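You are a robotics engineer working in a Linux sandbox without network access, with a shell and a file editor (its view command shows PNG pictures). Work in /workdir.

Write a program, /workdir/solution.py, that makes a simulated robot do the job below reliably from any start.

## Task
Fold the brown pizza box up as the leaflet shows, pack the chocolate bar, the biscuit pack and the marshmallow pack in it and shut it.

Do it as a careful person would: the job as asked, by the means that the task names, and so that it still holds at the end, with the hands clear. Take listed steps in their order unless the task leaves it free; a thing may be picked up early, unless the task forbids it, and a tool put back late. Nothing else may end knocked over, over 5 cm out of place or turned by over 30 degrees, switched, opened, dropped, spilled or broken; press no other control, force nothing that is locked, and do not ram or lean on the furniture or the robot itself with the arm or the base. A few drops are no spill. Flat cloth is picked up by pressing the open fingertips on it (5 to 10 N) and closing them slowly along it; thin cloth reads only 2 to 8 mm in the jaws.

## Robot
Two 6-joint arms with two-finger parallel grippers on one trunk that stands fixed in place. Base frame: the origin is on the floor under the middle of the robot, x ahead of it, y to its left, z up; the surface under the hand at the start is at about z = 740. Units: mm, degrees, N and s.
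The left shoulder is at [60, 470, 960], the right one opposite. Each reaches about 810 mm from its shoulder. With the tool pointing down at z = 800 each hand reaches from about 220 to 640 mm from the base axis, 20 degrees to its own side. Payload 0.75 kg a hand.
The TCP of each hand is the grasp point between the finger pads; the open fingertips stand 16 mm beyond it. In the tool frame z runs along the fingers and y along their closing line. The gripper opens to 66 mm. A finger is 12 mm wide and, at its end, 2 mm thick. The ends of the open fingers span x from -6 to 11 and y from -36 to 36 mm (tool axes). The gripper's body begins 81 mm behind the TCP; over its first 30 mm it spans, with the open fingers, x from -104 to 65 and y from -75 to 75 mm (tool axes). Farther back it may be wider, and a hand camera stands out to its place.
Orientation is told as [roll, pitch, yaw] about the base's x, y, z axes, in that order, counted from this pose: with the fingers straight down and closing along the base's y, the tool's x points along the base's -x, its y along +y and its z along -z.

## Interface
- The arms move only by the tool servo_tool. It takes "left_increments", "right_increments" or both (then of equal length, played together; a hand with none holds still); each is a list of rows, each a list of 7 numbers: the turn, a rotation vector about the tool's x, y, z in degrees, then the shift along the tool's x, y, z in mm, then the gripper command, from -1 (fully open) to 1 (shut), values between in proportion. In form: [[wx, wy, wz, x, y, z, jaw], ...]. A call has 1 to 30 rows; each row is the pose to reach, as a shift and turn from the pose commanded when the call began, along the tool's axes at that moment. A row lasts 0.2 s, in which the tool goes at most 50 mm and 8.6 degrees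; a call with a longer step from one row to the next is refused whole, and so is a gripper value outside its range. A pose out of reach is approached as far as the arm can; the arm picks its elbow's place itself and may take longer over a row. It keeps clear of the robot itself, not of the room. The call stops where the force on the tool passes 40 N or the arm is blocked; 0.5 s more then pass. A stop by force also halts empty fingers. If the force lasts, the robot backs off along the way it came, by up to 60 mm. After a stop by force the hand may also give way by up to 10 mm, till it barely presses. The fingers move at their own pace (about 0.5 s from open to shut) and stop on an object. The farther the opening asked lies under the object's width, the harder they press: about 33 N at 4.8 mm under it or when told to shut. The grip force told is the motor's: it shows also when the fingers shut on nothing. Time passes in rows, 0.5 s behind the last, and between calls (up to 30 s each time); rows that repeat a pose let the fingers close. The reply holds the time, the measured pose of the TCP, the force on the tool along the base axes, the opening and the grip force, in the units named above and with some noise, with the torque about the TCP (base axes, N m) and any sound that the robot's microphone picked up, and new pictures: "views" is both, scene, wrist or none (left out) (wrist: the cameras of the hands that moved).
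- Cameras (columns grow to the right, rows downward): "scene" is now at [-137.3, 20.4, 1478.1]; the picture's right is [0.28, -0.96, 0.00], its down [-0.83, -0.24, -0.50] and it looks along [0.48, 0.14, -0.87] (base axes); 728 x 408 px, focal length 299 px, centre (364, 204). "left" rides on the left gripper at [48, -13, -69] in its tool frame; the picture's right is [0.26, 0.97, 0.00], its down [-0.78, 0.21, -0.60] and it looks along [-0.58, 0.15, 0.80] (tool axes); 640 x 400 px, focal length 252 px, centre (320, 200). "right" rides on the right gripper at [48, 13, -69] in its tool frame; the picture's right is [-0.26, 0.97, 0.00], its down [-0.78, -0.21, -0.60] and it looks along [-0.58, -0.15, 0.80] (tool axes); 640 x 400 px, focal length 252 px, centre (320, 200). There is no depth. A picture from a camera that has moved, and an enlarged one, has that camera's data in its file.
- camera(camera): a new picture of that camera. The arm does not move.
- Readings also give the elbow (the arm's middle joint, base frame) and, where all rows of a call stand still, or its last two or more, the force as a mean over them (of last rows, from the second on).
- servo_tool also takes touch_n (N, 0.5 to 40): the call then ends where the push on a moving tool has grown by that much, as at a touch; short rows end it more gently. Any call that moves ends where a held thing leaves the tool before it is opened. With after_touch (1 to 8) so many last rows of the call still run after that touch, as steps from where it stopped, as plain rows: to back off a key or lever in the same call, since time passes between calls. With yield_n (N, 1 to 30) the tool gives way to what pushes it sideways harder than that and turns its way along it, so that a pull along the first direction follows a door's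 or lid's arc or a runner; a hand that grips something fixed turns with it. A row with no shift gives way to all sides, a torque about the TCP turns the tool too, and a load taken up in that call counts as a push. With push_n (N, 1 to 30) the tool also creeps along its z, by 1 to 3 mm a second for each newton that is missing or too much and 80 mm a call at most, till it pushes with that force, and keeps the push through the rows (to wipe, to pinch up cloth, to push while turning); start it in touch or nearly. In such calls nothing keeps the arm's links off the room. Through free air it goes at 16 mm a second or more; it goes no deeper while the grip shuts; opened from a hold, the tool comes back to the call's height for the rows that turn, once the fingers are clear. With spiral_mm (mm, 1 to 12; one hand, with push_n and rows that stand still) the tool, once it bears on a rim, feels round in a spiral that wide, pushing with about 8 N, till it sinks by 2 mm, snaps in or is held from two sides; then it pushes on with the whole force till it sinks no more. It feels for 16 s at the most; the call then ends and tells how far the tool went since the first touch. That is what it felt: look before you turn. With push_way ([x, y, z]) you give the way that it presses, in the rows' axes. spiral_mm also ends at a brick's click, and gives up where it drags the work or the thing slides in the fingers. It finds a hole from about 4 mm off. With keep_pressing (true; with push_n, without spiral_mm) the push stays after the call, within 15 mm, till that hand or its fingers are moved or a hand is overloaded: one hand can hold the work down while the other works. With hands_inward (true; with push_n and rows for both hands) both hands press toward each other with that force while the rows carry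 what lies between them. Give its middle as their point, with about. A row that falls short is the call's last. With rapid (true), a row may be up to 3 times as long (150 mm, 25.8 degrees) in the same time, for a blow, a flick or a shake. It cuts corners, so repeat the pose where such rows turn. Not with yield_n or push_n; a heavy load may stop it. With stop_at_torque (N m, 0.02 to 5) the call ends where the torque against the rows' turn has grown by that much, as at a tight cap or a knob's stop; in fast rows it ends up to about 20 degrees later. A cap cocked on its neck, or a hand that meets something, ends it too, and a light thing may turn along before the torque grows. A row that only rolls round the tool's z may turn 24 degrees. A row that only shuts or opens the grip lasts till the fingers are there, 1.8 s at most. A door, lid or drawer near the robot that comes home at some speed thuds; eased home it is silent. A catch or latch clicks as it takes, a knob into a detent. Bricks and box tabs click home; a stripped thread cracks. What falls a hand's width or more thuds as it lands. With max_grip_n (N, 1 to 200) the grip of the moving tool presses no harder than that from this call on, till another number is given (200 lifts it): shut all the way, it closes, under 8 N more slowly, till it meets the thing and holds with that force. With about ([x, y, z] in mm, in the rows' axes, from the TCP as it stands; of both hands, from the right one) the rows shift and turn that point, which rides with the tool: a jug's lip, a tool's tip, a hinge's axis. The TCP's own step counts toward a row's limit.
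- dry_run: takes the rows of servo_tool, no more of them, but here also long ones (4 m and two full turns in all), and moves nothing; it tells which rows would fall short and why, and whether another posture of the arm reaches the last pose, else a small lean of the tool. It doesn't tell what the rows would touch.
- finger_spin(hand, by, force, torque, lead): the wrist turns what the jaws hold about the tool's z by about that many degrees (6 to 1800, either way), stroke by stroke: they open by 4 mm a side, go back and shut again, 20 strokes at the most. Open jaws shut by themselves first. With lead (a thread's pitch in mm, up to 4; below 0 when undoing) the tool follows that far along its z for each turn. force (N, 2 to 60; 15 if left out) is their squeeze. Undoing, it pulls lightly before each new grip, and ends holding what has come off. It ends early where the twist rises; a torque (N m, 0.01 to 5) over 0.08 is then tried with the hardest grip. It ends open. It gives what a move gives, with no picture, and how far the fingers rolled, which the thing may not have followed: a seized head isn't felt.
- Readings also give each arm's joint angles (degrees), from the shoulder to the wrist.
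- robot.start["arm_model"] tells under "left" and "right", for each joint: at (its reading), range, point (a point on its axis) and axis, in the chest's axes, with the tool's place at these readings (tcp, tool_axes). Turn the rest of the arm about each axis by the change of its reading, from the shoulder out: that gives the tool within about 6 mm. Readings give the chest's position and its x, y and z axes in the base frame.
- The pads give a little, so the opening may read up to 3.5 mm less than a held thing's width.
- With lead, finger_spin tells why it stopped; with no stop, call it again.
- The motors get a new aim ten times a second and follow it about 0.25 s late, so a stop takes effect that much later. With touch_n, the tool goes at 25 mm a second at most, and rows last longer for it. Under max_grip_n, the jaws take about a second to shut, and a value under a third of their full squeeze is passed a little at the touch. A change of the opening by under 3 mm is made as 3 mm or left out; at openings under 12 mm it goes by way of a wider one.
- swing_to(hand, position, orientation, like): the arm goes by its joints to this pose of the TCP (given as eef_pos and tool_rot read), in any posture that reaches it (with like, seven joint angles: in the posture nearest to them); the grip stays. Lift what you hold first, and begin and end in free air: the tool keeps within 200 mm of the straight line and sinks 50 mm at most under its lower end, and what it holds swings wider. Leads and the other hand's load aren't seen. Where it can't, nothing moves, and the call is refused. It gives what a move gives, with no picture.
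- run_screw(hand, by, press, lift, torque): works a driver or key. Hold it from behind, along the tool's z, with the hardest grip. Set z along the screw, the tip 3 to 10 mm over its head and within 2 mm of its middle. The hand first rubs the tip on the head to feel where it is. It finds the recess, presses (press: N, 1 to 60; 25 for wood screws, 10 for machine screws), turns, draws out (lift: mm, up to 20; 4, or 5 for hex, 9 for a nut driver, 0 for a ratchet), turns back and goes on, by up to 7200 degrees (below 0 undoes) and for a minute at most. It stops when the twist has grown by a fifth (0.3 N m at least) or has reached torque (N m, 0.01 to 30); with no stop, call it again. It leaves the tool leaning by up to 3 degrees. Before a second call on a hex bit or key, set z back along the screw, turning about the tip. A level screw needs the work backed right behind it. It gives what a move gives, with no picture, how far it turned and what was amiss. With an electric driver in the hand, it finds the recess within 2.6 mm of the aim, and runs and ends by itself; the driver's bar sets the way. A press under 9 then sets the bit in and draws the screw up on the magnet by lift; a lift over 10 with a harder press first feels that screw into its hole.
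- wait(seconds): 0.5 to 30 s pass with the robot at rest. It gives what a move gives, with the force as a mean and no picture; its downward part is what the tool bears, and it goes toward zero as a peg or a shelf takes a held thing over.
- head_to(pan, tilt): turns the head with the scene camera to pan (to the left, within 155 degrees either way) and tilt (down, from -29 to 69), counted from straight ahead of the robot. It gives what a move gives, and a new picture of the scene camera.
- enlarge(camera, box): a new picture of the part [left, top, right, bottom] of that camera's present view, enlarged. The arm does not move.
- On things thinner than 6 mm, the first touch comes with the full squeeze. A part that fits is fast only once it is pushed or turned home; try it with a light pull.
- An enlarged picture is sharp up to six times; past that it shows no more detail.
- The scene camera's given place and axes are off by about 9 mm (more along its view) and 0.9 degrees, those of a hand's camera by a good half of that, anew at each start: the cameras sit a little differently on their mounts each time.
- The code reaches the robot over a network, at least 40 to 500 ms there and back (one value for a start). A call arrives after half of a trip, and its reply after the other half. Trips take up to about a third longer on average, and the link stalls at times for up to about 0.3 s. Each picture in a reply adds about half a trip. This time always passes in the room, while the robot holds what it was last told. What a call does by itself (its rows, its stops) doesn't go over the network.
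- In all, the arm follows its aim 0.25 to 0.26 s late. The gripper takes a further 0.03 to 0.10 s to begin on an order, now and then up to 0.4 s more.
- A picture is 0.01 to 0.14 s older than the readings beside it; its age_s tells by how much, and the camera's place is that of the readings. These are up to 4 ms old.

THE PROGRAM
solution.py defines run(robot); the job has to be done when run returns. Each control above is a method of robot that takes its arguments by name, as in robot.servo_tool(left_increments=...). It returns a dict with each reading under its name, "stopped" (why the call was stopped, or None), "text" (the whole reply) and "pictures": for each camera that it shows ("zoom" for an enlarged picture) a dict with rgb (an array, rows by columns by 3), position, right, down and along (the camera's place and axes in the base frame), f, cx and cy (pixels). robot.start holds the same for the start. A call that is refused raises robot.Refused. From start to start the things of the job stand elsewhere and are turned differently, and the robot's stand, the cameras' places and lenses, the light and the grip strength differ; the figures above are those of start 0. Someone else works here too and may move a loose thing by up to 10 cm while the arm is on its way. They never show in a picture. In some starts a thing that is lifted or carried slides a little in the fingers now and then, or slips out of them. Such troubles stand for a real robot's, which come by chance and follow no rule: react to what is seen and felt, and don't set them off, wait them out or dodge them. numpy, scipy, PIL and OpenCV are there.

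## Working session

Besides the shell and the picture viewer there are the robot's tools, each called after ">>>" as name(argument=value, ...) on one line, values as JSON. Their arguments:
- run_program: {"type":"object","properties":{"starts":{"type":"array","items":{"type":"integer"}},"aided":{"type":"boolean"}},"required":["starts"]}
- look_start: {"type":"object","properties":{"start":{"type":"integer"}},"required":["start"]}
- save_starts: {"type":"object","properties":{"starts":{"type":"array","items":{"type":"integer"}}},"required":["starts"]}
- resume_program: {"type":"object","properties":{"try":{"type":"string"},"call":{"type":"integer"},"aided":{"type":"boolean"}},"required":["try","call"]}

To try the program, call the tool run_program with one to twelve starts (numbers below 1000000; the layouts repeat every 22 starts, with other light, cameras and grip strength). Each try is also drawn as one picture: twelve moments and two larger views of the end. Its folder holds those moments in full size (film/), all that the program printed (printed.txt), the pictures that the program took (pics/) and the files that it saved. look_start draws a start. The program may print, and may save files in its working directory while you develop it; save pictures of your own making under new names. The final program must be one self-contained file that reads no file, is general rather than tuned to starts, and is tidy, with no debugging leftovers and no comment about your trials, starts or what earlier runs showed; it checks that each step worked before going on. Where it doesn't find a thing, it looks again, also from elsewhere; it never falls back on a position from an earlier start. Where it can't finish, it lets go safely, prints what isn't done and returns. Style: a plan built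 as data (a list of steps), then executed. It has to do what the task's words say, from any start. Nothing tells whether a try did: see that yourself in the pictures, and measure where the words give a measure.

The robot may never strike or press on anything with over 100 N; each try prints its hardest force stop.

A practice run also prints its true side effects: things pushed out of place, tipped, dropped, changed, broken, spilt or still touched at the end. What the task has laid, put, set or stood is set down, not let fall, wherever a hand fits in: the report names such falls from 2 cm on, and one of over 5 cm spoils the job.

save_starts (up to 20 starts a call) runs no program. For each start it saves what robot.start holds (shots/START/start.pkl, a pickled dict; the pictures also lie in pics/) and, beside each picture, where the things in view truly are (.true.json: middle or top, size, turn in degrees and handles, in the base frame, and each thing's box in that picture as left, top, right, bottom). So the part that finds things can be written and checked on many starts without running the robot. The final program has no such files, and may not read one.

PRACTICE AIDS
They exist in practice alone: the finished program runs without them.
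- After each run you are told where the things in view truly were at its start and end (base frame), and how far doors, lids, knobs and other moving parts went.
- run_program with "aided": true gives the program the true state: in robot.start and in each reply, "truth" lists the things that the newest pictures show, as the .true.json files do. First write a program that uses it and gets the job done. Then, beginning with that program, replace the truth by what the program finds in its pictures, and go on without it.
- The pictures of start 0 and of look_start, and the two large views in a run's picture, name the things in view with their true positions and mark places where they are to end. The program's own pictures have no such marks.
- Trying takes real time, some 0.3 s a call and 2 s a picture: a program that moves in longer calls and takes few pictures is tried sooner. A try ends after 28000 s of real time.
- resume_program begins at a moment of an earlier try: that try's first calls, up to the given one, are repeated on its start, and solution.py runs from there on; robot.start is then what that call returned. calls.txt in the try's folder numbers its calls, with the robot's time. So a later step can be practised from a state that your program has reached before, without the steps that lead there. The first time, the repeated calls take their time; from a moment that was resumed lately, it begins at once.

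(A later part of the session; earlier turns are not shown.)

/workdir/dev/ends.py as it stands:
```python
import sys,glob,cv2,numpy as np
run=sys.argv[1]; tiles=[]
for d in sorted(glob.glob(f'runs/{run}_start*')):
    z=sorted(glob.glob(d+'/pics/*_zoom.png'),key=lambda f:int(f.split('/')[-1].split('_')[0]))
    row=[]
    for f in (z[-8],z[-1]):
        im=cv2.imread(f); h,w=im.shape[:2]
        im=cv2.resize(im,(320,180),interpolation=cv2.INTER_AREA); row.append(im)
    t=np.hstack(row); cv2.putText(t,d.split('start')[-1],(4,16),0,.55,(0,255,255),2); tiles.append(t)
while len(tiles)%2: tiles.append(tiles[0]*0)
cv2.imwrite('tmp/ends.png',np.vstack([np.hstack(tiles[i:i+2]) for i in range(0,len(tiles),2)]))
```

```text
truly, at the start (base frame, mm): brown pizza box middle [450.0, -85.0, 741.0], turned -165.0 degrees; chocolate bar middle [369.0, 263.0, 748.0], turned 92.0 degrees; brown pizza box inside top [451.0, -86.0, 743.0], turned -165.0 degrees; biscuit pack middle [543.0, 279.0, 751.0], turned -107.0 degrees; marshmallow pack middle [685.0, 267.0, 751.0], turned 78.0 degrees; brown pizza box right front ear middle [306.0, 4.0, 741.0], turned to -0.0 degrees (shut 90.0, open 0.0); brown pizza box right side middle [337.0, -114.0, 741.0], turned to -0.0 degrees (shut 90.0, open 0.0); brown pizza box inner wall middle [405.0, 89.0, 741.0], turned to 0.0 degrees (shut 90.0, open 0.0); brown pizza box wall top middle [412.0, 62.0, 741.0], turned to -0.0 degrees (shut 90.0, open 0.0); brown pizza box front wall middle [419.0, 34.0, 741.0], turned to -0.0 degrees (shut 90.0, open 0.0); brown pizza box right back ear middle [368.0, -232.0, 741.0], turned to 0.0 degrees (shut 90.0, open 0.0); brown pizza box left front ear middle [532.0, 64.0, 741.0], turned to -0.0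 degrees (shut 90.0, open 0.0); brown pizza box back wall middle [481.0, -203.0, 741.0], turned to -0.0 degrees (shut 90.0, open 0.0); brown pizza box left side middle [564.0, -55.0, 741.0], turned to 0.0 degrees (shut 90.0, open 0.0)
truly, at the end (base frame, mm): brown pizza box middle [425.0, -48.0, 741.0], turned -179.0 degrees; chocolate bar middle [476.0, -48.0, 751.0], turned 92.0 degrees; brown pizza box inside top [425.0, -50.0, 743.0], turned -179.0 degrees; biscuit pack middle [432.0, -49.0, 754.0], turned -89.0 degrees; marshmallow pack middle [382.0, -50.0, 754.0], turned 90.0 degrees; brown pizza box right back ear middle [363.0, -142.0, 767.0], turned to 89.4 degrees (shut 90.0, open 0.0); brown pizza box back wall middle [426.0, -146.0, 767.0], turned to 87.6 degrees (shut 90.0, open 0.0); brown pizza box wall top middle [424.0, 46.0, 793.0], turned to 87.8 degrees (shut 90.0, open 0.0); brown pizza box front wall middle [424.0, 49.0, 767.0], turned to 89.4 degrees (shut 90.0, open 0.0); brown pizza box inner wall middle [424.0, 42.0, 768.0], turned to 91.4 degrees (shut 90.0, open 0.0); brown pizza box lid flap middle [424.0, 37.0, 769.0], turned to 86.5 degrees (shut 90.0, open 0.0); brown pizza box right lid wing middle [340.0, -53.0, 771.0], turned to 94.5 degrees (shut 90.0, open 0.0)
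truly, parts that move: brown pizza box right front ear turns from 90 (shut) to 0 (open) degrees: -0 at the start, -75.5 to 148.2 on the way, 89.6 at the end; brown pizza box right side turns from 90 (shut) to 0 (open) degrees: -0 at the start, -0 to 161.6 on the way, 89.1 at the end; brown pizza box inner wall turns from 90 (shut) to 0 (open) degrees: 0 at the start, 0 to 122.8 on the way, 91.4 at the end; brown pizza box wall top turns from 90 (shut) to 0 (open) degrees: -0 at the start, -1 to 89.4 on the way, 87.8 at the end; brown pizza box front wall turns from 90 (shut) to 0 (open) degrees: -0 at the start, -0.2 to 90.6 on the way, 89.4 at the end; brown pizza box right back ear turns from 90 (shut) to 0 (open) degrees: 0 at the start, -75.9 to 151 on the way, 89.4 at the end; brown pizza box left front ear turns from 90 (shut) to 0 (open) degrees: -0 at the start, -75.6 to 152.5 on the way, 89.6 at the end; brown pizza box back wall turns from 90 (shut) to 0 (open) degrees: -0 at the start, -2.3 to 90.5 on the way, 87.6 at the end
The box is folded, packed and shut.

start 368: the program ran to its end; ended at 1270 s after 535 calls; force stops 0; side effects: none; picture: runs/109_start368/film.png
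truly, at the start (base frame, mm): brown pizza box middle [392.0, -30.0, 741.0], turned -174.0 degrees; chocolate bar middle [338.0, 309.0, 748.0], turned -86.0 degrees; brown pizza box inside top [392.0, -32.0, 743.0], turned -174.0 degrees; biscuit pack middle [448.0, 266.0, 751.0], turned -82.0 degrees; marshmallow pack middle [586.0, 280.0, 751.0], turned 36.0 degrees; brown pizza box right side middle [275.0, -42.0, 741.0], turned to 0.0 degrees (shut 90.0, open 0.0); brown pizza box right front ear middle [263.0, 80.0, 741.0], turned to -0.0 degrees (shut 90.0, open 0.0); brown pizza box front wall middle [379.0, 91.0, 741.0], turned to -0.0 degrees (shut 90.0, open 0.0); brown pizza box right back ear middle [287.0, -163.0, 741.0], turned to 0.0 degrees (shut 90.0, open 0.0); brown pizza box wall top middle [377.0, 120.0, 741.0], turned to 0.0 degrees (shut 90.0, open 0.0); brown pizza box back wall middle [404.0, -152.0, 741.0], turned to -0.0 degrees (shut 90.0, open 0.0); brown pizza box inner wall middle [374.0, 148.0, 741.0], turned to 0.0 degrees (shut 90.0, open 0.0); brown pizza box left side middle [508.0, -19.0, 741.0], turned to 0.0 degrees (shut 90.0, open 0.0); brown pizza box left front ear middle [496.0, 103.0, 741.0], turned to -0.0 degrees (shut 90.0, open 0.0); brown pizza box left back ear middle [520.0, -140.0, 741.0], turned to 0.0 degrees (shut 90.0, open 0.0); brown pizza box right lid wing middle [309.0, -283.0, 741.0], turned to 0.0 degrees (shut 90.0, open 0.0)
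truly, at the end (base frame, mm): brown pizza box middle [428.0, -34.0, 741.0], turned -179.0 degrees; chocolate bar middle [479.0, -36.0, 751.0], turned -87.0 degrees; biscuit pack middle [437.0, -37.0, 754.0], turned -88.0 degrees; marshmallow pack middle [383.0, -41.0, 754.0], turned -88.0 degrees; brown pizza box right back ear middle [367.0, -129.0, 767.0], turned to 89.4 degrees (shut 90.0, open 0.0); brown pizza box wall top middle [426.0, 60.0, 793.0], turned to 88.4 degrees (shut 90.0, open 0.0); brown pizza box back wall middle [430.0, -132.0, 767.0], turned to 87.6 degrees (shut 90.0, open 0.0); brown pizza box front wall middle [425.0, 63.0, 767.0], turned to 89.4 degrees (shut 90.0, open 0.0); brown pizza box inner wall middle [426.0, 56.0, 768.0], turned to 90.8 degrees (shut 90.0, open 0.0); brown pizza box lid flap middle [426.0, 51.0, 770.0], turned to 86.8 degrees (shut 90.0, open 0.0); brown pizza box left back ear middle [493.0, -126.0, 767.0], turned to 89.5 degrees (shut 90.0, open 0.0)
truly, parts that move: brown pizza box right side turns from 90 (shut) to 0 (open) degrees: 0 at the start, 0 to 159.6 on the way, 89.1 at the end; brown pizza box right front ear turns from 90 (shut) to 0 (open) degrees: -0 at the start, -68.9 to 149.9 on the way, 89.6 at the end; brown pizza box front wall turns from 90 (shut) to 0 (open) degrees: -0 at the start, -0.1 to 90.6 on the way, 89.4 at the end; brown pizza box right back ear turns from 90 (shut) to 0 (open) degrees: 0 at the start, -69.3 to 150.1 on the way, 89.4 at the end; brown pizza box wall top turns from 90 (shut) to 0 (open) degrees: 0 at the start, -0.5 to 89.9 on the way, 88.4 at the end; brown pizza box back wall turns from 90 (shut) to 0 (open) degrees: -0 at the start, -2.4 to 90.5 on the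 way, 87.6 at the end; brown pizza box inner wall turns from 90 (shut) to 0 (open) degrees: 0 at the start, 0 to 123.6 on the way, 90.8 at the end; brown pizza box left side turns from 90 (shut) to 0 (open) degrees: 0 at the start, 0 to 159.8 on the way, 89.2 at the end
The box is folded, packed and shut.

start 369: the program ran to its end; ended at 1268 s after 522 calls; force stops 0; side effects: none; picture: runs/109_start369/film.png
truly, at the start (base frame, mm): brown pizza box middle [379.0, -68.0, 741.0], turned -169.0 degrees; chocolate bar middle [324.0, 289.0, 748.0], turned -55.0 degrees; brown pizza box inside top [379.0, -70.0, 743.0], turned -169.0 degrees; biscuit pack middle [474.0, 273.0, 751.0], turned -113.0 degrees; marshmallow pack middle [650.0, 206.0, 751.0], turned 102.0 degrees; brown pizza box right side middle [264.0, -90.0, 741.0], turned to -0.0 degrees (shut 90.0, open 0.0); brown pizza box back wall middle [402.0, -188.0, 741.0], turned to -0.0 degrees (shut 90.0, open 0.0); brown pizza box right back ear middle [287.0, -210.0, 741.0], turned to 0.0 degrees (shut 90.0, open 0.0); brown pizza box front wall middle [356.0, 52.0, 741.0], turned to -0.0 degrees (shut 90.0, open 0.0); brown pizza box right front ear middle [241.0, 30.0, 741.0], turned to -0.0 degrees (shut 90.0, open 0.0); brown pizza box left side middle [494.0, -46.0, 741.0], turned to 0.0 degrees (shut 90.0, open 0.0); brown pizza box wall top middle [350.0, 80.0, 741.0], turned to 0.0 degrees (shut 90.0, open 0.0); brown pizza box left back ear middle [517.0, -165.0, 741.0], turned to 0.0 degrees (shut 90.0, open 0.0); brown pizza box inner wall middle [345.0, 108.0, 741.0], turned to 0.0 degrees (shut 90.0, open 0.0); brown pizza box left front ear middle [470.0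, 75.0, 741.0], turned to -0.0 degrees (shut 90.0, open 0.0); brown pizza box lid middle [425.0, -303.0, 741.0], turned to -0.0 degrees (shut 90.0, open 0.0)
truly, at the end (base frame, mm): brown pizza box middle [421.0, -37.0, 741.0], turned -180.0 degrees; chocolate bar middle [474.0, -39.0, 751.0], turned 91.0 degrees; biscuit pack middle [431.0, -38.0, 754.0], turned -89.0 degrees; marshmallow pack middle [378.0, -39.0, 754.0], turned 90.0 degrees; brown pizza box wall top middle [421.0, 57.0, 793.0], turned to 88.8 degrees (shut 90.0, open 0.0); brown pizza box back wall middle [421.0, -135.0, 767.0], turned to 87.5 degrees (shut 90.0, open 0.0); brown pizza box front wall middle [421.0, 60.0, 767.0], turned to 89.4 degrees (shut 90.0, open 0.0); brown pizza box inner wall middle [421.0, 53.0, 768.0], turned to 90.4 degrees (shut 90.0, open 0.0); brown pizza box lid flap middle [421.0, 48.0, 770.0], turned to 86.9 degrees (shut 90.0, open 0.0); brown pizza box left back ear middle [484.0, -130.0, 767.0], turned to 89.4 degrees (shut 90.0, open 0.0)
truly, parts that move: brown pizza box right side turns from 90 (shut) to 0 (open) degrees: -0 at the start, -0 to 161.2 on the way, 89.1 at the end; brown pizza box back wall turns from 90 (shut) to 0 (open) degrees: -0 at the start, -2.5 to 90.5 on the way, 87.5 at the end; brown pizza box right back ear turns from 90 (shut) to 0 (open) degrees: 0 at the start, -74.8 to 151 on the way, 89.4 at the end; brown pizza box front wall turns from 90 (shut) to 0 (open) degrees: -0 at the start, -0.1 to 90.6 on the way, 89.4 at the end; brown pizza box right front ear turns from 90 (shut) to 0 (open) degrees: -0 at the start, -74.4 to 148.4 on the way, 89.6 at the end; brown pizza box left side turns from 90 (shut) to 0 (open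) degrees: 0 at the start, 0 to 160.8 on the way, 89.5 at the end; brown pizza box wall top turns from 90 (shut) to 0 (open) degrees: 0 at the start, -0.3 to 90.4 on the way, 88.8 at the end; brown pizza box left back ear turns from 90 (shut) to 0 (open) degrees: 0 at the start, -73.9 to 153.5 on the way, 89.4 at the end
The box is folded, packed and shut.

start 370: the program ran to its end; ended at 1230 s after 509 calls; force stops 0; side effects: none; picture: runs/109_start370/film.png
truly, at the start (base frame, mm): brown pizza box middle [403.0, -93.0, 741.0], turned 165.0 degrees; chocolate bar middle [339.0, 286.0, 748.0], turned -125.0 degrees; brown pizza box inside top [403.0, -95.0, 743.0], turned 165.0 degrees; biscuit pack middle [578.0, 252.0, 751.0], turned 89.0 degrees; marshmallow pack middle [480.0, 368.0, 751.0], turned 14.0 degrees; brown pizza box right side middle [290.0, -62.0, 741.0], turned to 0.0 degrees (shut 90.0, open 0.0); brown pizza box right front ear middle [323.0, 56.0, 741.0], turned to -0.0 degrees (shut 90.0, open 0.0); brown pizza box right back ear middle [258.0, -180.0, 741.0], turned to 0.0 degrees (shut 90.0, open 0.0); brown pizza box inner wall middle [451.0, 80.0, 741.0], turned to 0.0 degrees (shut 90.0, open 0.0); brown pizza box front wall middle [436.0, 24.0, 741.0], turned to -0.0 degrees (shut 90.0, open 0.0); brown pizza box back wall middle [371.0, -211.0, 741.0], turned to -0.0 degrees (shut 90.0, open 0.0); brown pizza box wall top middle [443.0, 52.0, 741.0], turned to -0.0 degrees (shut 90.0, open 0.0); brown pizza box left side middle [516.0, -124.0, 741.0], turned to 0.0 degrees (shut 90.0, open 0.0); brown pizza box right lid wing middle [236.0, -299.0, 741.0], turned to 0.0 degrees (shut 90.0, open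 0.0); brown pizza box left front ear middle [549.0, -6.0, 741.0], turned to -0.0 degrees (shut 90.0, open 0.0); brown pizza box left back ear middle [484.0, -242.0, 741.0], turned to 0.0 degrees (shut 90.0, open 0.0)
truly, at the end (base frame, mm): brown pizza box middle [423.0, -40.0, 741.0], turned -179.0 degrees; chocolate bar middle [476.0, -44.0, 751.0], turned -89.0 degrees; biscuit pack middle [435.0, -43.0, 754.0], turned 91.0 degrees; marshmallow pack middle [380.0, -43.0, 754.0], turned 90.0 degrees; brown pizza box right back ear middle [361.0, -135.0, 767.0], turned to 89.4 degrees (shut 90.0, open 0.0); brown pizza box wall top middle [422.0, 53.0, 793.0], turned to 88.2 degrees (shut 90.0, open 0.0); brown pizza box back wall middle [424.0, -138.0, 767.0], turned to 87.5 degrees (shut 90.0, open 0.0); brown pizza box front wall middle [422.0, 56.0, 767.0], turned to 89.4 degrees (shut 90.0, open 0.0); brown pizza box inner wall middle [422.0, 49.0, 768.0], turned to 91.0 degrees (shut 90.0, open 0.0); brown pizza box lid flap middle [422.0, 45.0, 772.0], turned to 87.5 degrees (shut 90.0, open 0.0)
truly, parts that move: brown pizza box right side turns from 90 (shut) to 0 (open) degrees: 0 at the start, 0 to 160.9 on the way, 89.1 at the end; brown pizza box right front ear turns from 90 (shut) to 0 (open) degrees: -0 at the start, -73.1 to 151.7 on the way, 89.6 at the end; brown pizza box right back ear turns from 90 (shut) to 0 (open) degrees: 0 at the start, -73.5 to 151.8 on the way, 89.4 at the end; brown pizza box inner wall turns from 90 (shut) to 0 (open) degrees: 0 at the start, -0.1 to 123.7 on the way, 91 at the end; brown pizza box front wall turns from 90 (shut) to 0 (open) degrees: -0 at the start, -0.1 to 90.6 on the way, 89.4 at the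 end; brown pizza box back wall turns from 90 (shut) to 0 (open) degrees: -0 at the start, -2.2 to 90.5 on the way, 87.5 at the end; brown pizza box wall top turns from 90 (shut) to 0 (open) degrees: -0 at the start, -0 to 89.7 on the way, 88.2 at the end; brown pizza box left side turns from 90 (shut) to 0 (open) degrees: 0 at the start, 0 to 161 on the way, 89.8 at the end
The box is folded, packed and shut.

start 371: the program ran to its end; ended at 1320 s after 515 calls; force stops 0; side effects: none; picture: runs/109_start371/film.png
truly, at the start (base frame, mm): brown pizza box middle [412.0, -27.0, 741.0], turned 146.0 degrees; chocolate bar middle [323.0, 265.0, 748.0], turned 82.0 degrees; brown pizza box inside top [411.0, -28.0, 743.0], turned 146.0 degrees; biscuit pack middle [432.0, 344.0, 751.0], turned -48.0 degrees; marshmallow pack middle [598.0, 239.0, 751.0], turned 146.0 degrees; brown pizza box back wall middle [344.0, -128.0, 741.0], turned to -0.0 degrees (shut 90.0, open 0.0); brown pizza box right side middle [315.0, 39.0, 741.0], turned to -0.0 degrees (shut 90.0, open 0.0); brown pizza box right back ear middle [247.0, -63.0, 741.0], turned to 0.0 degrees (shut 90.0, open 0.0); brown pizza box left side middle [509.0, -92.0, 741.0], turned to 0.0 degrees (shut 90.0, open 0.0); brown pizza box left back ear middle [441.0, -193.0, 741.0], turned to 0.0 degrees (shut 90.0, open 0.0); brown pizza box front wall middle [480.0, 75.0, 741.0], turned to -0.0 degrees (shut 90.0, open 0.0); brown pizza box right front ear middle [383.0, 140.0, 741.0], turned to -0.0 degrees (shut 90.0, open 0.0); brown pizza box lid middle [279.0, -225.0, 741.0], turned to -0.0 degrees (shut 90.0, open 0.0); brown pizza box right lid wing middle [188.0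, -169.0, 741.0], turned to 0.0 degrees (shut 90.0, open 0.0); brown pizza box wall top middle [496.0, 99.0, 741.0], turned to -0.0 degrees (shut 90.0, open 0.0); brown pizza box inner wall middle [512.0, 123.0, 741.0], turned to 0.0 degrees (shut 90.0, open 0.0)
truly, at the end (base frame, mm): brown pizza box middle [430.0, -37.0, 741.0], turned 180.0 degrees; chocolate bar middle [481.0, -44.0, 751.0], turned 89.0 degrees; marshmallow pack middle [386.0, -40.0, 754.0], turned 90.0 degrees; brown pizza box right back ear middle [367.0, -131.0, 767.0], turned to 89.5 degrees (shut 90.0, open 0.0); brown pizza box wall top middle [430.0, 56.0, 793.0], turned to 89.6 degrees (shut 90.0, open 0.0); brown pizza box back wall middle [430.0, -135.0, 767.0], turned to 87.6 degrees (shut 90.0, open 0.0); brown pizza box front wall middle [430.0, 60.0, 767.0], turned to 89.4 degrees (shut 90.0, open 0.0); brown pizza box inner wall middle [430.0, 52.0, 767.0], turned to 89.6 degrees (shut 90.0, open 0.0); brown pizza box lid flap middle [430.0, 48.0, 769.0], turned to 86.6 degrees (shut 90.0, open 0.0); brown pizza box left back ear middle [493.0, -131.0, 767.0], turned to 89.5 degrees (shut 90.0, open 0.0)
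truly, parts that move: brown pizza box back wall turns from 90 (shut) to 0 (open) degrees: -0 at the start, -2.3 to 90.5 on the way, 87.6 at the end; brown pizza box right side turns from 90 (shut) to 0 (open) degrees: -0 at the start, -0 to 161.7 on the way, 89.1 at the end; brown pizza box right back ear turns from 90 (shut) to 0 (open) degrees: 0 at the start, -76.4 to 149.7 on the way, 89.5 at the end; brown pizza box left side turns from 90 (shut) to 0 (open) degrees: 0 at the start, 0 to 159.3 on the way, 89.9 at the end; brown pizza box left back ear turns from 90 (shut) to 0 (open) degrees: 0 at the start, -66 to 154.4 on the way, 89.5 at the end; brown pizza box front wall turns from 90 (shut) to 0 (open) degrees: -0 at the start, -0.1 to 90.6 on the way, 89.4 at the end; brown pizza box right front ear turns from 90 (shut) to 0 (open) degrees: -0 at the start, -76 to 148.6 on the way, 89.6 at the end; brown pizza box lid turns from 90 (shut) to 0 (open) degrees: -0 at the start, -6.6 to 93.1 on the way, 93.1 at the end
The box is folded, packed and shut.

start 372: the program ran to its end; ended at 1457 s after 593 calls; force stops 0; side effects: none; picture: runs/109_start372/film.png
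truly, at the start (base frame, mm): brown pizza box middle [461.0, 6.0, 741.0], turned 160.0 degrees; chocolate bar middle [343.0, 274.0, 748.0], turned -79.0 degrees; brown pizza box inside top [460.0, 4.0, 743.0], turned 160.0 degrees; biscuit pack middle [470.0, 279.0, 751.0], turned -135.0 degrees; marshmallow pack middle [623.0, 298.0, 751.0], turned -165.0 degrees; brown pizza box right side middle [351.0, 46.0, 741.0], turned to -0.0 degrees (shut 90.0, open 0.0); brown pizza box right back ear middle [309.0, -69.0, 741.0], turned to 0.0 degrees (shut 90.0, open 0.0); brown pizza box back wall middle [419.0, -109.0, 741.0], turned to -0.0 degrees (shut 90.0, open 0.0); brown pizza box right front ear middle [392.0, 161.0, 741.0], turned to -0.0 degrees (shut 90.0, open 0.0); brown pizza box right lid wing middle [278.0, -186.0, 741.0], turned to 0.0 degrees (shut 90.0, open 0.0); brown pizza box front wall middle [502.0, 121.0, 741.0], turned to -0.0 degrees (shut 90.0, open 0.0); brown pizza box lid middle [380.0, -219.0, 741.0], turned to -0.0 degrees (shut 90.0, open 0.0); brown pizza box left side middle [571.0, -34.0, 741.0], turned to 0.0 degrees (shut 90.0, open 0.0); brown pizza box left back ear middle [529.0, -148.0, 741.0], turned to 0.0 degrees (shut 90.0, open 0.0); brown pizza box wall top middle [512.0, 148.0, 741.0], turned to 0.0 degrees (shut 90.0, open 0.0); brown pizza box inner wall middle [522.0, 175.0, 741.0], turned to 0.0 degrees (shut 90.0, open 0.0)
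truly, at the end (base frame, mm): brown pizza box middle [426.0, -33.0, 741.0], turned -179.0 degrees; chocolate bar middle [478.0, -37.0, 751.0], turned -89.0 degrees; marshmallow pack middle [380.0, -37.0, 754.0], turned 91.0 degrees; brown pizza box right back ear middle [364.0, -127.0, 767.0], turned to 89.5 degrees (shut 90.0, open 0.0); brown pizza box wall top middle [424.0, 61.0, 792.0], turned to 91.6 degrees (shut 90.0, open 0.0); brown pizza box back wall middle [427.0, -130.0, 767.0], turned to 87.6 degrees (shut 90.0, open 0.0); brown pizza box front wall middle [424.0, 64.0, 767.0], turned to 89.4 degrees (shut 90.0, open 0.0); brown pizza box inner wall middle [424.0, 57.0, 767.0], turned to 87.6 degrees (shut 90.0, open 0.0); brown pizza box lid flap middle [425.0, 53.0, 768.0], turned to 86.4 degrees (shut 90.0, open 0.0); brown pizza box left back ear middle [490.0, -125.0, 767.0], turned to 89.4 degrees (shut 90.0, open 0.0)
truly, parts that move: brown pizza box right side turns from 90 (shut) to 0 (open) degrees: -0 at the start, -0 to 160 on the way, 89.3 at the end; brown pizza box right back ear turns from 90 (shut) to 0 (open) degrees: 0 at the start, -75.5 to 150 on the way, 89.5 at the end; brown pizza box back wall turns from 90 (shut) to 0 (open) degrees: -0 at the start, -2.3 to 90.5 on the way, 87.6 at the end; brown pizza box right front ear turns from 90 (shut) to 0 (open) degrees: -0 at the start, -75.5 to 150.3 on the way, 89.6 at the end; brown pizza box right lid wing turns from 90 (shut) to 0 (open) degrees: 0 at the start, 0 to 162.2 on the way, 96.7 at the end; brown pizza box front wall turns from 90 (shut) to 0 (open) degrees: -0 at the start, -0.1 to 90.6 on the way, 89.4 at the end; brown pizza box lid turns from 90 (shut) to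 0 (open) degrees: -0 at the start, -3.7 to 93.4 on the way, 93.4 at the end; brown pizza box left side turns from 90 (shut) to 0 (open) degrees: 0 at the start, 0 to 151 on the way, 89.5 at the end
pack the biscuit pack: the biscuit pack is no longer where it was
The box is folded, packed and shut.

start 373: the program ran to its end; ended at 1459 s after 590 calls; force stops 0; side effects: none; picture: runs/109_start373/film.png
truly, at the start (base frame, mm): brown pizza box middle [443.0, -88.0, 741.0], turned -159.0 degrees; chocolate bar middle [395.0, 243.0, 748.0], turned 85.0 degrees; brown pizza box inside top [443.0, -89.0, 743.0], turned -159.0 degrees; biscuit pack middle [465.0, 300.0, 751.0], turned -87.0 degrees; marshmallow pack middle [670.0, 276.0, 751.0], turned 84.0 degrees; brown pizza box right front ear middle [289.0, -15.0, 741.0], turned to -0.0 degrees (shut 90.0, open 0.0); brown pizza box right side middle [333.0, -130.0, 741.0], turned to 0.0 degrees (shut 90.0, open 0.0); brown pizza box front wall middle [399.0, 26.0, 741.0], turned to -0.0 degrees (shut 90.0, open 0.0); brown pizza box wall top middle [388.0, 53.0, 741.0], turned to -0.0 degrees (shut 90.0, open 0.0); brown pizza box inner wall middle [378.0, 80.0, 741.0], turned to 0.0 degrees (shut 90.0, open 0.0); brown pizza box right back ear middle [377.0, -243.0, 741.0], turned to 0.0 degrees (shut 90.0, open 0.0); brown pizza box back wall middle [486.0, -202.0, 741.0], turned to -0.0 degrees (shut 90.0, open 0.0); brown pizza box left front ear middle [508.0, 68.0, 741.0], turned to -0.0 degrees (shut 90.0, open 0.0); brown pizza box left side middle [552.0, -46.0, 741.0], turned to 0.0 degrees (shut 90.0, open 0.0); brown pizza box right lid wing middle [430.0, -353.0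, 741.0], turned to 0.0 degrees (shut 90.0, open 0.0); brown pizza box left back ear middle [595.0, -160.0, 741.0], turned to 0.0 degrees (shut 90.0, open 0.0)
truly, at the end (base frame, mm): brown pizza box middle [429.0, -39.0, 741.0], turned 177.0 degrees; chocolate bar middle [482.0, -46.0, 751.0], turned 87.0 degrees; brown pizza box inside top [429.0, -40.0, 743.0], turned 177.0 degrees; biscuit pack middle [440.0, -43.0, 754.0], turned -93.0 degrees; marshmallow pack middle [386.0, -36.0, 754.0], turned 88.0 degrees; brown pizza box right back ear middle [361.0, -129.0, 767.0], turned to 89.5 degrees (shut 90.0, open 0.0); brown pizza box wall top middle [434.0, 55.0, 793.0], turned to 88.3 degrees (shut 90.0, open 0.0); brown pizza box back wall middle [424.0, -136.0, 767.0], turned to 87.5 degrees (shut 90.0, open 0.0); brown pizza box front wall middle [434.0, 58.0, 767.0], turned to 89.4 degrees (shut 90.0, open 0.0); brown pizza box inner wall middle [434.0, 51.0, 768.0], turned to 90.9 degrees (shut 90.0, open 0.0); brown pizza box lid flap middle [433.0, 47.0, 772.0], turned to 87.3 degrees (shut 90.0, open 0.0)
truly, parts that move: brown pizza box right front ear turns from 90 (shut) to 0 (open) degrees: -0 at the start, -73.3 to 149.5 on the way, 89.6 at the end; brown pizza box right side turns from 90 (shut) to 0 (open) degrees: 0 at the start, 0 to 160.9 on the way, 89.1 at the end; brown pizza box front wall turns from 90 (shut) to 0 (open) degrees: -0 at the start, -0.1 to 90.6 on the way, 89.4 at the end; brown pizza box wall top turns from 90 (shut) to 0 (open) degrees: -0 at the start, -1.5 to 89.8 on the way, 88.3 at the end; brown pizza box inner wall turns from 90 (shut) to 0 (open) degrees: 0 at the start, 0 to 124.8 on the way, 90.9 at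 the end; brown pizza box right back ear turns from 90 (shut) to 0 (open) degrees: 0 at the start, -73.7 to 151.6 on the way, 89.5 at the end; brown pizza box back wall turns from 90 (shut) to 0 (open) degrees: -0 at the start, -2.3 to 90.5 on the way, 87.5 at the end; brown pizza box left front ear turns from 90 (shut) to 0 (open) degrees: -0 at the start, -78.8 to 151.5 on the way, 89.6 at the end
stand the left side up: a move ended early: right hand out of reach, approached as far as the arm can: row 8 (row 8: the arm can't take that pose from this posture; short by 5.0 mm and 2.0 degrees)
stand the left side up: the left side does not stay upright
The box is folded, packed and shut.

start 382: the program ran to its end; ended at 1384 s after 532 calls; force stops 0; side effects: none; picture: runs/109_start382/film.png
truly, at the start (base frame, mm): brown pizza box middle [353.0, -161.0, 741.0], turned 155.0 degrees; chocolate bar middle [606.0, 248.0, 748.0], turned -171.0 degrees; brown pizza box inside top [352.0, -163.0, 743.0], turned 155.0 degrees; biscuit pack middle [466.0, 71.0, 751.0], turned -35.0 degrees; marshmallow pack middle [650.0, 111.0, 751.0], turned -110.0 degrees; brown pizza box right side middle [247.0, -112.0, 741.0], turned to 0.0 degrees (shut 90.0, open 0.0); brown pizza box front wall middle [404.0, -50.0, 741.0], turned to -0.0 degrees (shut 90.0, open 0.0); brown pizza box right front ear middle [298.0, -1.0, 741.0], turned to -0.0 degrees (shut 90.0, open 0.0); brown pizza box wall top middle [416.0, -24.0, 741.0], turned to -0.0 degrees (shut 90.0, open 0.0); brown pizza box back wall middle [302.0, -272.0, 741.0], turned to -0.0 degrees (shut 90.0, open 0.0); brown pizza box left side middle [460.0, -210.0, 741.0], turned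 to 0.0 degrees (shut 90.0, open 0.0); brown pizza box inner wall middle [428.0, 2.0, 741.0], turned to -0.0 degrees (shut 90.0, open 0.0); brown pizza box left front ear middle [511.0, -99.0, 741.0], turned to -0.0 degrees (shut 90.0, open 0.0); brown pizza box left back ear middle [408.0, -321.0, 741.0], turned to 0.0 degrees (shut 90.0, open 0.0); brown pizza box lid middle [253.0, -379.0, 741.0], turned to 0.0 degrees (shut 90.0, open 0.0); brown pizza box left lid wing middle [349.0, -427.0, 741.0], turned to 0.0 degrees (shut 90.0, open 0.0)
truly, at the end (base frame, mm): brown pizza box middle [426.0, -23.0, 741.0], turned 177.0 degrees; chocolate bar middle [479.0, -32.0, 751.0], turned 87.0 degrees; brown pizza box inside top [426.0, -24.0, 743.0], turned 177.0 degrees; biscuit pack middle [438.0, -33.0, 754.0], turned -93.0 degrees; marshmallow pack middle [385.0, -26.0, 754.0], turned -92.0 degrees; box leaflet middle [628.0, -396.0, 873.0], turned -133.0 degrees; brown pizza box wall top middle [430.0, 71.0, 793.0], turned to 88.2 degrees (shut 90.0, open 0.0); brown pizza box front wall middle [431.0, 74.0, 767.0], turned to 89.4 degrees (shut 90.0, open 0.0); brown pizza box inner wall middle [430.0, 67.0, 768.0], turned to 91.0 degrees (shut 90.0, open 0.0); brown pizza box lid flap middle [430.0, 62.0, 773.0], turned to 87.6 degrees (shut 90.0, open 0.0); brown pizza box back wall middle [422.0, -120.0, 767.0], turned to 87.5 degrees (shut 90.0, open 0.0)
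truly, parts that move: brown pizza box right side turns from 90 (shut) to 0 (open) degrees: 0 at the start, 0 to 159.5 on the way, 89.3 at the end; brown pizza box front wall turns from 90 (shut) to 0 (open) degrees: -0 at the start, -0.2 to 90.6 on the way, 89.4 at the end; brown pizza box right front ear turns from 90 (shut) to 0 (open) degrees: -0 at the start, -67.7 to 150.9 on the way, 89.6 at the end; brown pizza box wall top turns from 90 (shut) to 0 (open) degrees: -0 at the start, -0.2 to 89.6 on the way, 88.2 at the end; brown pizza box back wall turns from 90 (shut) to 0 (open) degrees: -0 at the start, -2.4 to 90.5 on the way, 87.5 at the end; brown pizza box left side turns from 90 (shut) to 0 (open) degrees: 0 at the start, 0 to 161.6 on the way, 89.4 at the end; brown pizza box inner wall turns from 90 (shut) to 0 (open) degrees: -0 at the start, -0 to 123.5 on the way, 91 at the end; brown pizza box left front ear turns from 90 (shut) to 0 (open) degrees: -0 at the start, -75.8 to 153 on the way, 89.6 at the end
The box is folded, packed and shut.

start 404: the program ran to its end; ended at 1758 s after 643 calls; force stops 0; side effects: none; picture: runs/109_start404/film.png
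truly, at the start (base frame, mm): brown pizza box middle [353.0, -161.0, 741.0], turned 155.0 degrees; chocolate bar middle [606.0, 248.0, 748.0], turned -171.0 degrees; brown pizza box inside top [352.0, -163.0, 743.0], turned 155.0 degrees; biscuit pack middle [466.0, 71.0, 751.0], turned -35.0 degrees; marshmallow pack middle [650.0, 111.0, 751.0], turned -110.0 degrees; brown pizza box left side middle [460.0, -210.0, 741.0], turned to 0.0 degrees (shut 90.0, open 0.0); brown pizza box back wall middle [302.0, -272.0, 741.0], turned to -0.0 degrees (shut 90.0, open 0.0); brown pizza box left back ear middle [408.0, -321.0, 741.0], turned to 0.0 degrees (shut 90.0, open 0.0); brown pizza box front wall middle [404.0, -50.0, 741.0], turned to -0.0 degrees (shut 90.0, open 0.0); brown pizza box right side middle [247.0, -112.0, 741.0], turned to 0.0 degrees (shut 90.0, open 0.0); brown pizza box left front ear middle [511.0, -99.0, 741.0], turned to -0.0 degrees (shut 90.0, open 0.0); brown pizza box wall top middle [416.0, -24.0, 741.0], turned to -0.0 degrees (shut 90.0, open 0.0); brown pizza box inner wall middle [428.0, 2.0, 741.0], turned to -0.0 degrees (shut 90.0, open 0.0); brown pizza box right front ear middle [298.0, -1.0, 741.0], turned to -0.0 degrees (shut 90.0, open 0.0); brown pizza box lid middle [253.0, -379.0, 741.0], turned to 0.0 degrees (shut 90.0, open 0.0); brown pizza box left lid wing middle [349.0, -427.0, 741.0], turned to 0.0 degrees (shut 90.0, open 0.0)
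truly, at the end (base frame, mm): brown pizza box middle [400.0, -18.0, 741.0], turned -164.0 degrees; chocolate bar middle [449.0, -7.0, 751.0], turned 106.0 degrees; marshmallow pack middle [356.0, -30.0, 754.0], turned -75.0 degrees; brown pizza box wall top middle [374.0, 72.0, 793.0], turned to 88.5 degrees (shut 90.0, open 0.0); brown pizza box front wall middle [373.0, 76.0, 767.0], turned to 89.4 degrees (shut 90.0, open 0.0); brown pizza box right back ear middle [364.0, -125.0, 767.0], turned to 89.5 degrees (shut 90.0, open 0.0); brown pizza box inner wall middle [375.0, 69.0, 768.0], turned to 90.7 degrees (shut 90.0, open 0.0); brown pizza box lid flap middle [376.0, 64.0, 768.0], turned to 86.4 degrees (shut 90.0, open 0.0); brown pizza box right front ear middle [314.0, 55.0, 767.0], turned to 89.6 degrees (shut 90.0, open 0.0); box leaflet middle [658.0, -426.0, 873.0], turned -121.0 degrees; brown pizza box back wall middle [426.0, -112.0, 767.0], turned to 87.6 degrees (shut 90.0, open 0.0); brown pizza box right lid wing middle [318.0, -45.0, 771.0], turned to 93.5 degrees (shut 90.0, open 0.0)
truly, parts that move: brown pizza box left side turns from 90 (shut) to 0 (open) degrees: 0 at the start, 0 to 162 on the way, 89.7 at the end; brown pizza box back wall turns from 90 (shut) to 0 (open) degrees: -0 at the start, -2.2 to 90.5 on the way, 87.6 at the end; brown pizza box left back ear turns from 90 (shut) to 0 (open) degrees: 0 at the start, -77.1 to 151.8 on the way, 89.5 at the end; brown pizza box front wall turns from 90 (shut) to 0 (open) degrees: -0 at the start, -0.1 to 90.5 on the way, 89.4 at the end; brown pizza box right side turns from 90 (shut) to 0 (open) degrees: 0 at the start, 0 to 154.6 on the way, 89.1 at the end; brown pizza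 box left front ear turns from 90 (shut) to 0 (open) degrees: -0 at the start, -76.7 to 152.1 on the way, 89.6 at the end; brown pizza box wall top turns from 90 (shut) to 0 (open) degrees: -0 at the start, -0.7 to 90.1 on the way, 88.5 at the end; brown pizza box inner wall turns from 90 (shut) to 0 (open) degrees: -0 at the start, -0 to 125.2 on the way, 90.7 at the end
pack the marshmallow pack: the box has moved
shut the lid and tuck its flap in: a move ended early: stopped in row 24 (right hand): the arm was blocked (hand on something outside); the commanded pose is now the measured one
shut the lid and tuck its flap in: a move ended early: stopped in row 25 (right hand): the arm was blocked; the commanded pose is now the measured one
shut the lid and tuck its flap in: a move ended early: stopped in row 25 (right hand): the arm was blocked; the commanded pose is now the measured one
The box is folded, packed and shut.
```

```bash
cd /workdir && python3 dev/ends.py 109 && cp tmp/ends.png tmp/ends109.png && sed -n '555,643p' runs/109_start404/calls.txt | awk '{printf "%s:%s:%s  ", $1,$2,substr($4,1,4)}'; echo; ls runs/109_start404/pics | grep png | tail -45 | tr '\n' ' '
```

```text
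555:1488.4:head  556:1490.5:head  557:1492.7:head  558:1498.5:serv  559:1502.1:serv  560:1505.2:serv  561:1509.7:serv  562:1511.2:head  563:1518.0:serv  564:1520.0:serv  565:1522.2:serv  566:1526.6:serv  567:1530.5:serv  568:1531.1:enla  569:1532.8:head  570:1533.5:enla  571:1541.0:serv  572:1544.3:serv  573:1549.6:serv  574:1550.0:enla  575:1552.5:head  576:1558.6:serv  577:1560.5:serv  578:1562.7:serv  579:1567.2:serv  580:1572.9:serv  581:1573.5:enla  582:1577.9:serv  583:1580.8:serv  584:1586.3:serv  585:1586.7:enla  586:1592.5:serv  587:1592.9:enla  588:1595.0:serv  589:1600.8:serv  590:1604.2:serv  591:1607.2:serv  592:1612.2:serv  593:1612.6:enla  594:1614.1:enla  595:1620.2:serv  596:1620.6:enla  597:1622.8:serv  598:1628.7:serv  599:1631.8:serv  600:1634.7:serv  601:1639.8:serv  602:1640.2:enla  603:1641.7:enla  604:1647.8:serv  605:1648.2:enla  606:1650.4:serv  607:1656.3:serv  608:1659.6:serv  609:1662.8:serv  610:1667.9:serv  611:1668.5:enla  612:1670.0:enla  613:1676.4:serv  614:1676.8:enla  615:1679.0:serv  616:1685.2:serv  617:1692.2:serv  618:1697.1:serv  619:1699.2:serv  620:1699.6:enla  621:1702.2:serv  622:1704.7:serv  623:1708.2:serv  624:1708.6:enla  625:1710.8:serv  626:1714.5:serv  627:1714.9:enla  628:1719.3:serv  629:1719.7:enla  630:1724.5:serv  631:1724.8:enla  632:1728.4:serv  633:1728.8:enla  634:1731.3:serv  635:1733.6:serv  636:1735.9:serv  637:1738.8:serv  638:1741.7:serv  639:1747.6:serv  640:1750.7:serv  641:1751.8:serv  642:1757.7:serv  643:1758.1:enla  
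589_zoom.png 593_zoom.png 594_scene.png 595_left.png 596_left.png 600_left.png 601_zoom.png 605_zoom.png 606_scene.png 607_left.png 611_scene.png 612_scene.png 613_scene.png 614_left.png 618_scene.png 619_left.png 620_left.png 623_left.png 624_zoom.png 625_scene.png 626_zoom.png 630_zoom.png 631_scene.png 632_left.png 633_left.png 636_left.png 637_zoom.png 641_zoom.png 643_zoom.png 649_zoom.png 650_zoom.png 652_zoom.png 659_zoom.png 660_zoom.png 662_zoom.png 668_zoom.png 669_zoom.png 671_zoom.png 677_zoom.png 681_zoom.png 684_zoom.png 686_zoom.png 689_zoom.png 691_zoom.png 701_zoom.png 
```

View /workdir/tmp/ends109.png

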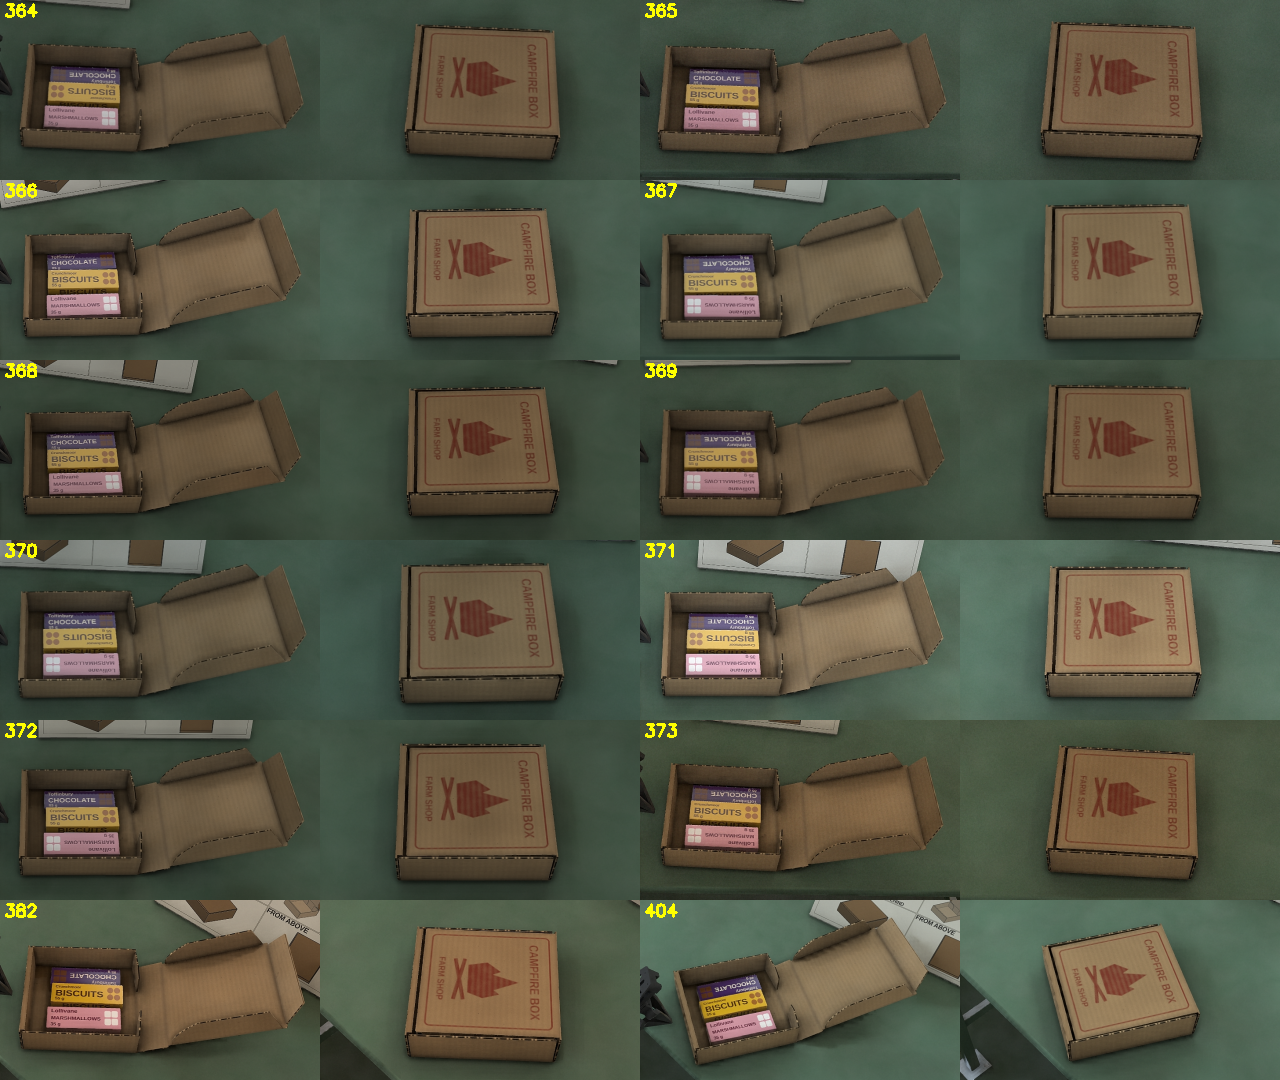

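View /workdir/runs/109_start404/film.png

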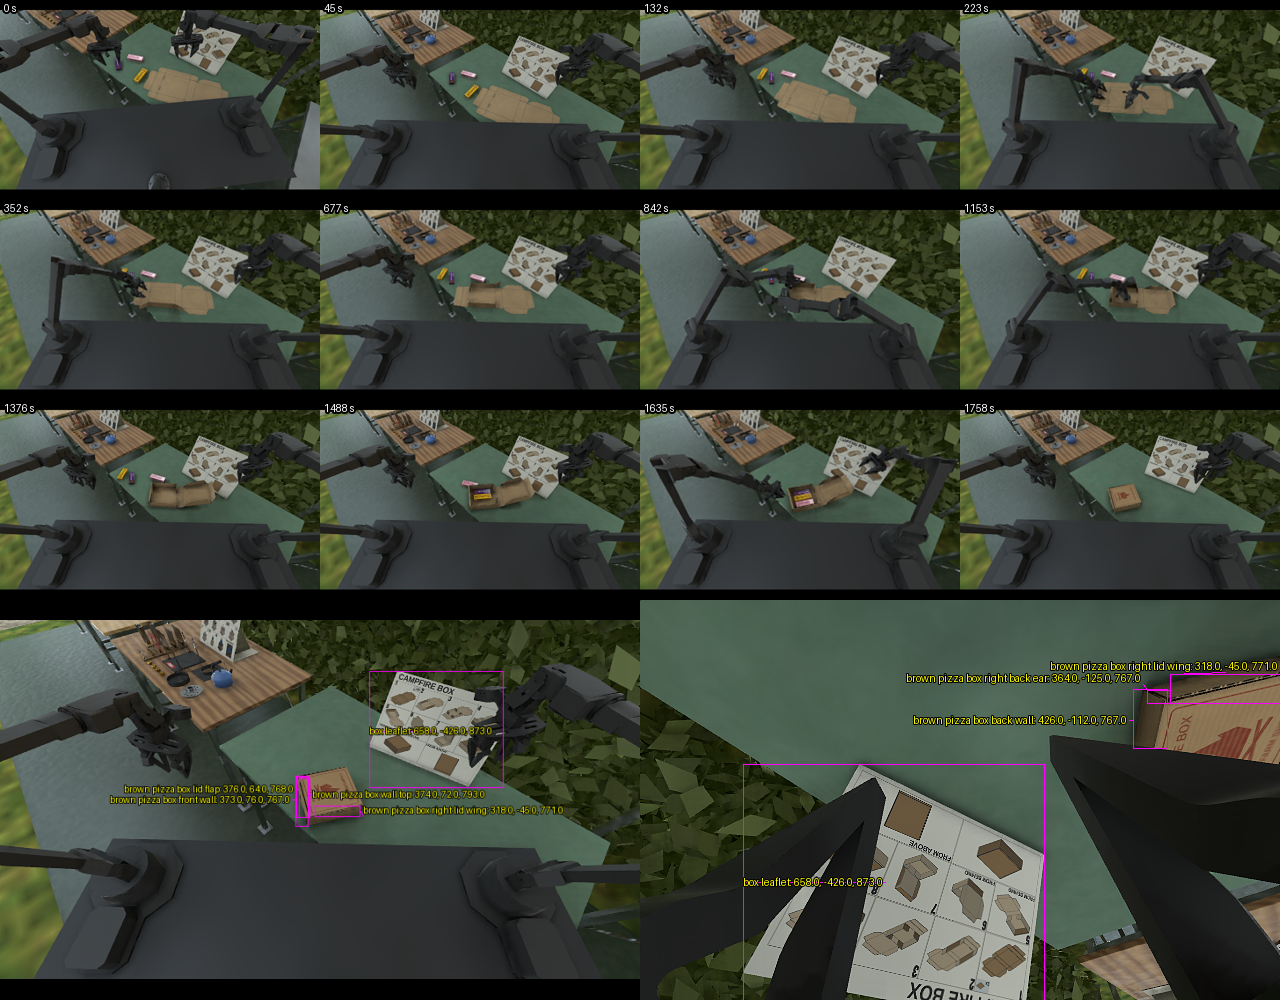

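```bash
cd /workdir && python3 - <<'E'
import cv2,numpy as np
d='runs/109_start404/pics/'
fs='605_zoom 606_scene 607_left 611_scene 614_left 618_scene 619_left 620_left 623_left 624_zoom 625_scene 626_zoom 630_zoom 637_zoom 649_zoom 668_zoom'.split()
T=[]
for f in fs:
    im=cv2.imread(d+f+'.png')
    if 'scene' in f: im=im[40:260,180:570]
    im=cv2.resize(im,(400,235),interpolation=cv2.INTER_AREA); cv2.putText(im,f,(4,16),0,.55,(0,255,255),2); T.append(im)
cv2.imwrite('tmp/a.png',np.vstack([np.hstack(T[i:i+4]) for i in range(0,16,4)]))
E
sed -n '535,556p' runs/109_start404/calls.txt | awk '{printf "%s:%s:%s  ", $1,$2,substr($4,1,4)}'
```

```text
535:1421.8:serv  536:1427.3:serv  537:1427.7:enla  538:1429.3:head  539:1435.3:serv  540:1437.3:serv  541:1439.4:serv  542:1443.9:serv  543:1450.8:serv  544:1452.3:serv  545:1452.9:enla  546:1457.7:serv  547:1460.6:serv  548:1465.9:serv  549:1466.3:enla  550:1468.0:head  551:1474.7:serv  552:1478.2:serv  553:1482.1:serv  554:1487.0:serv  555:1488.4:head  556:1490.5:head  
```

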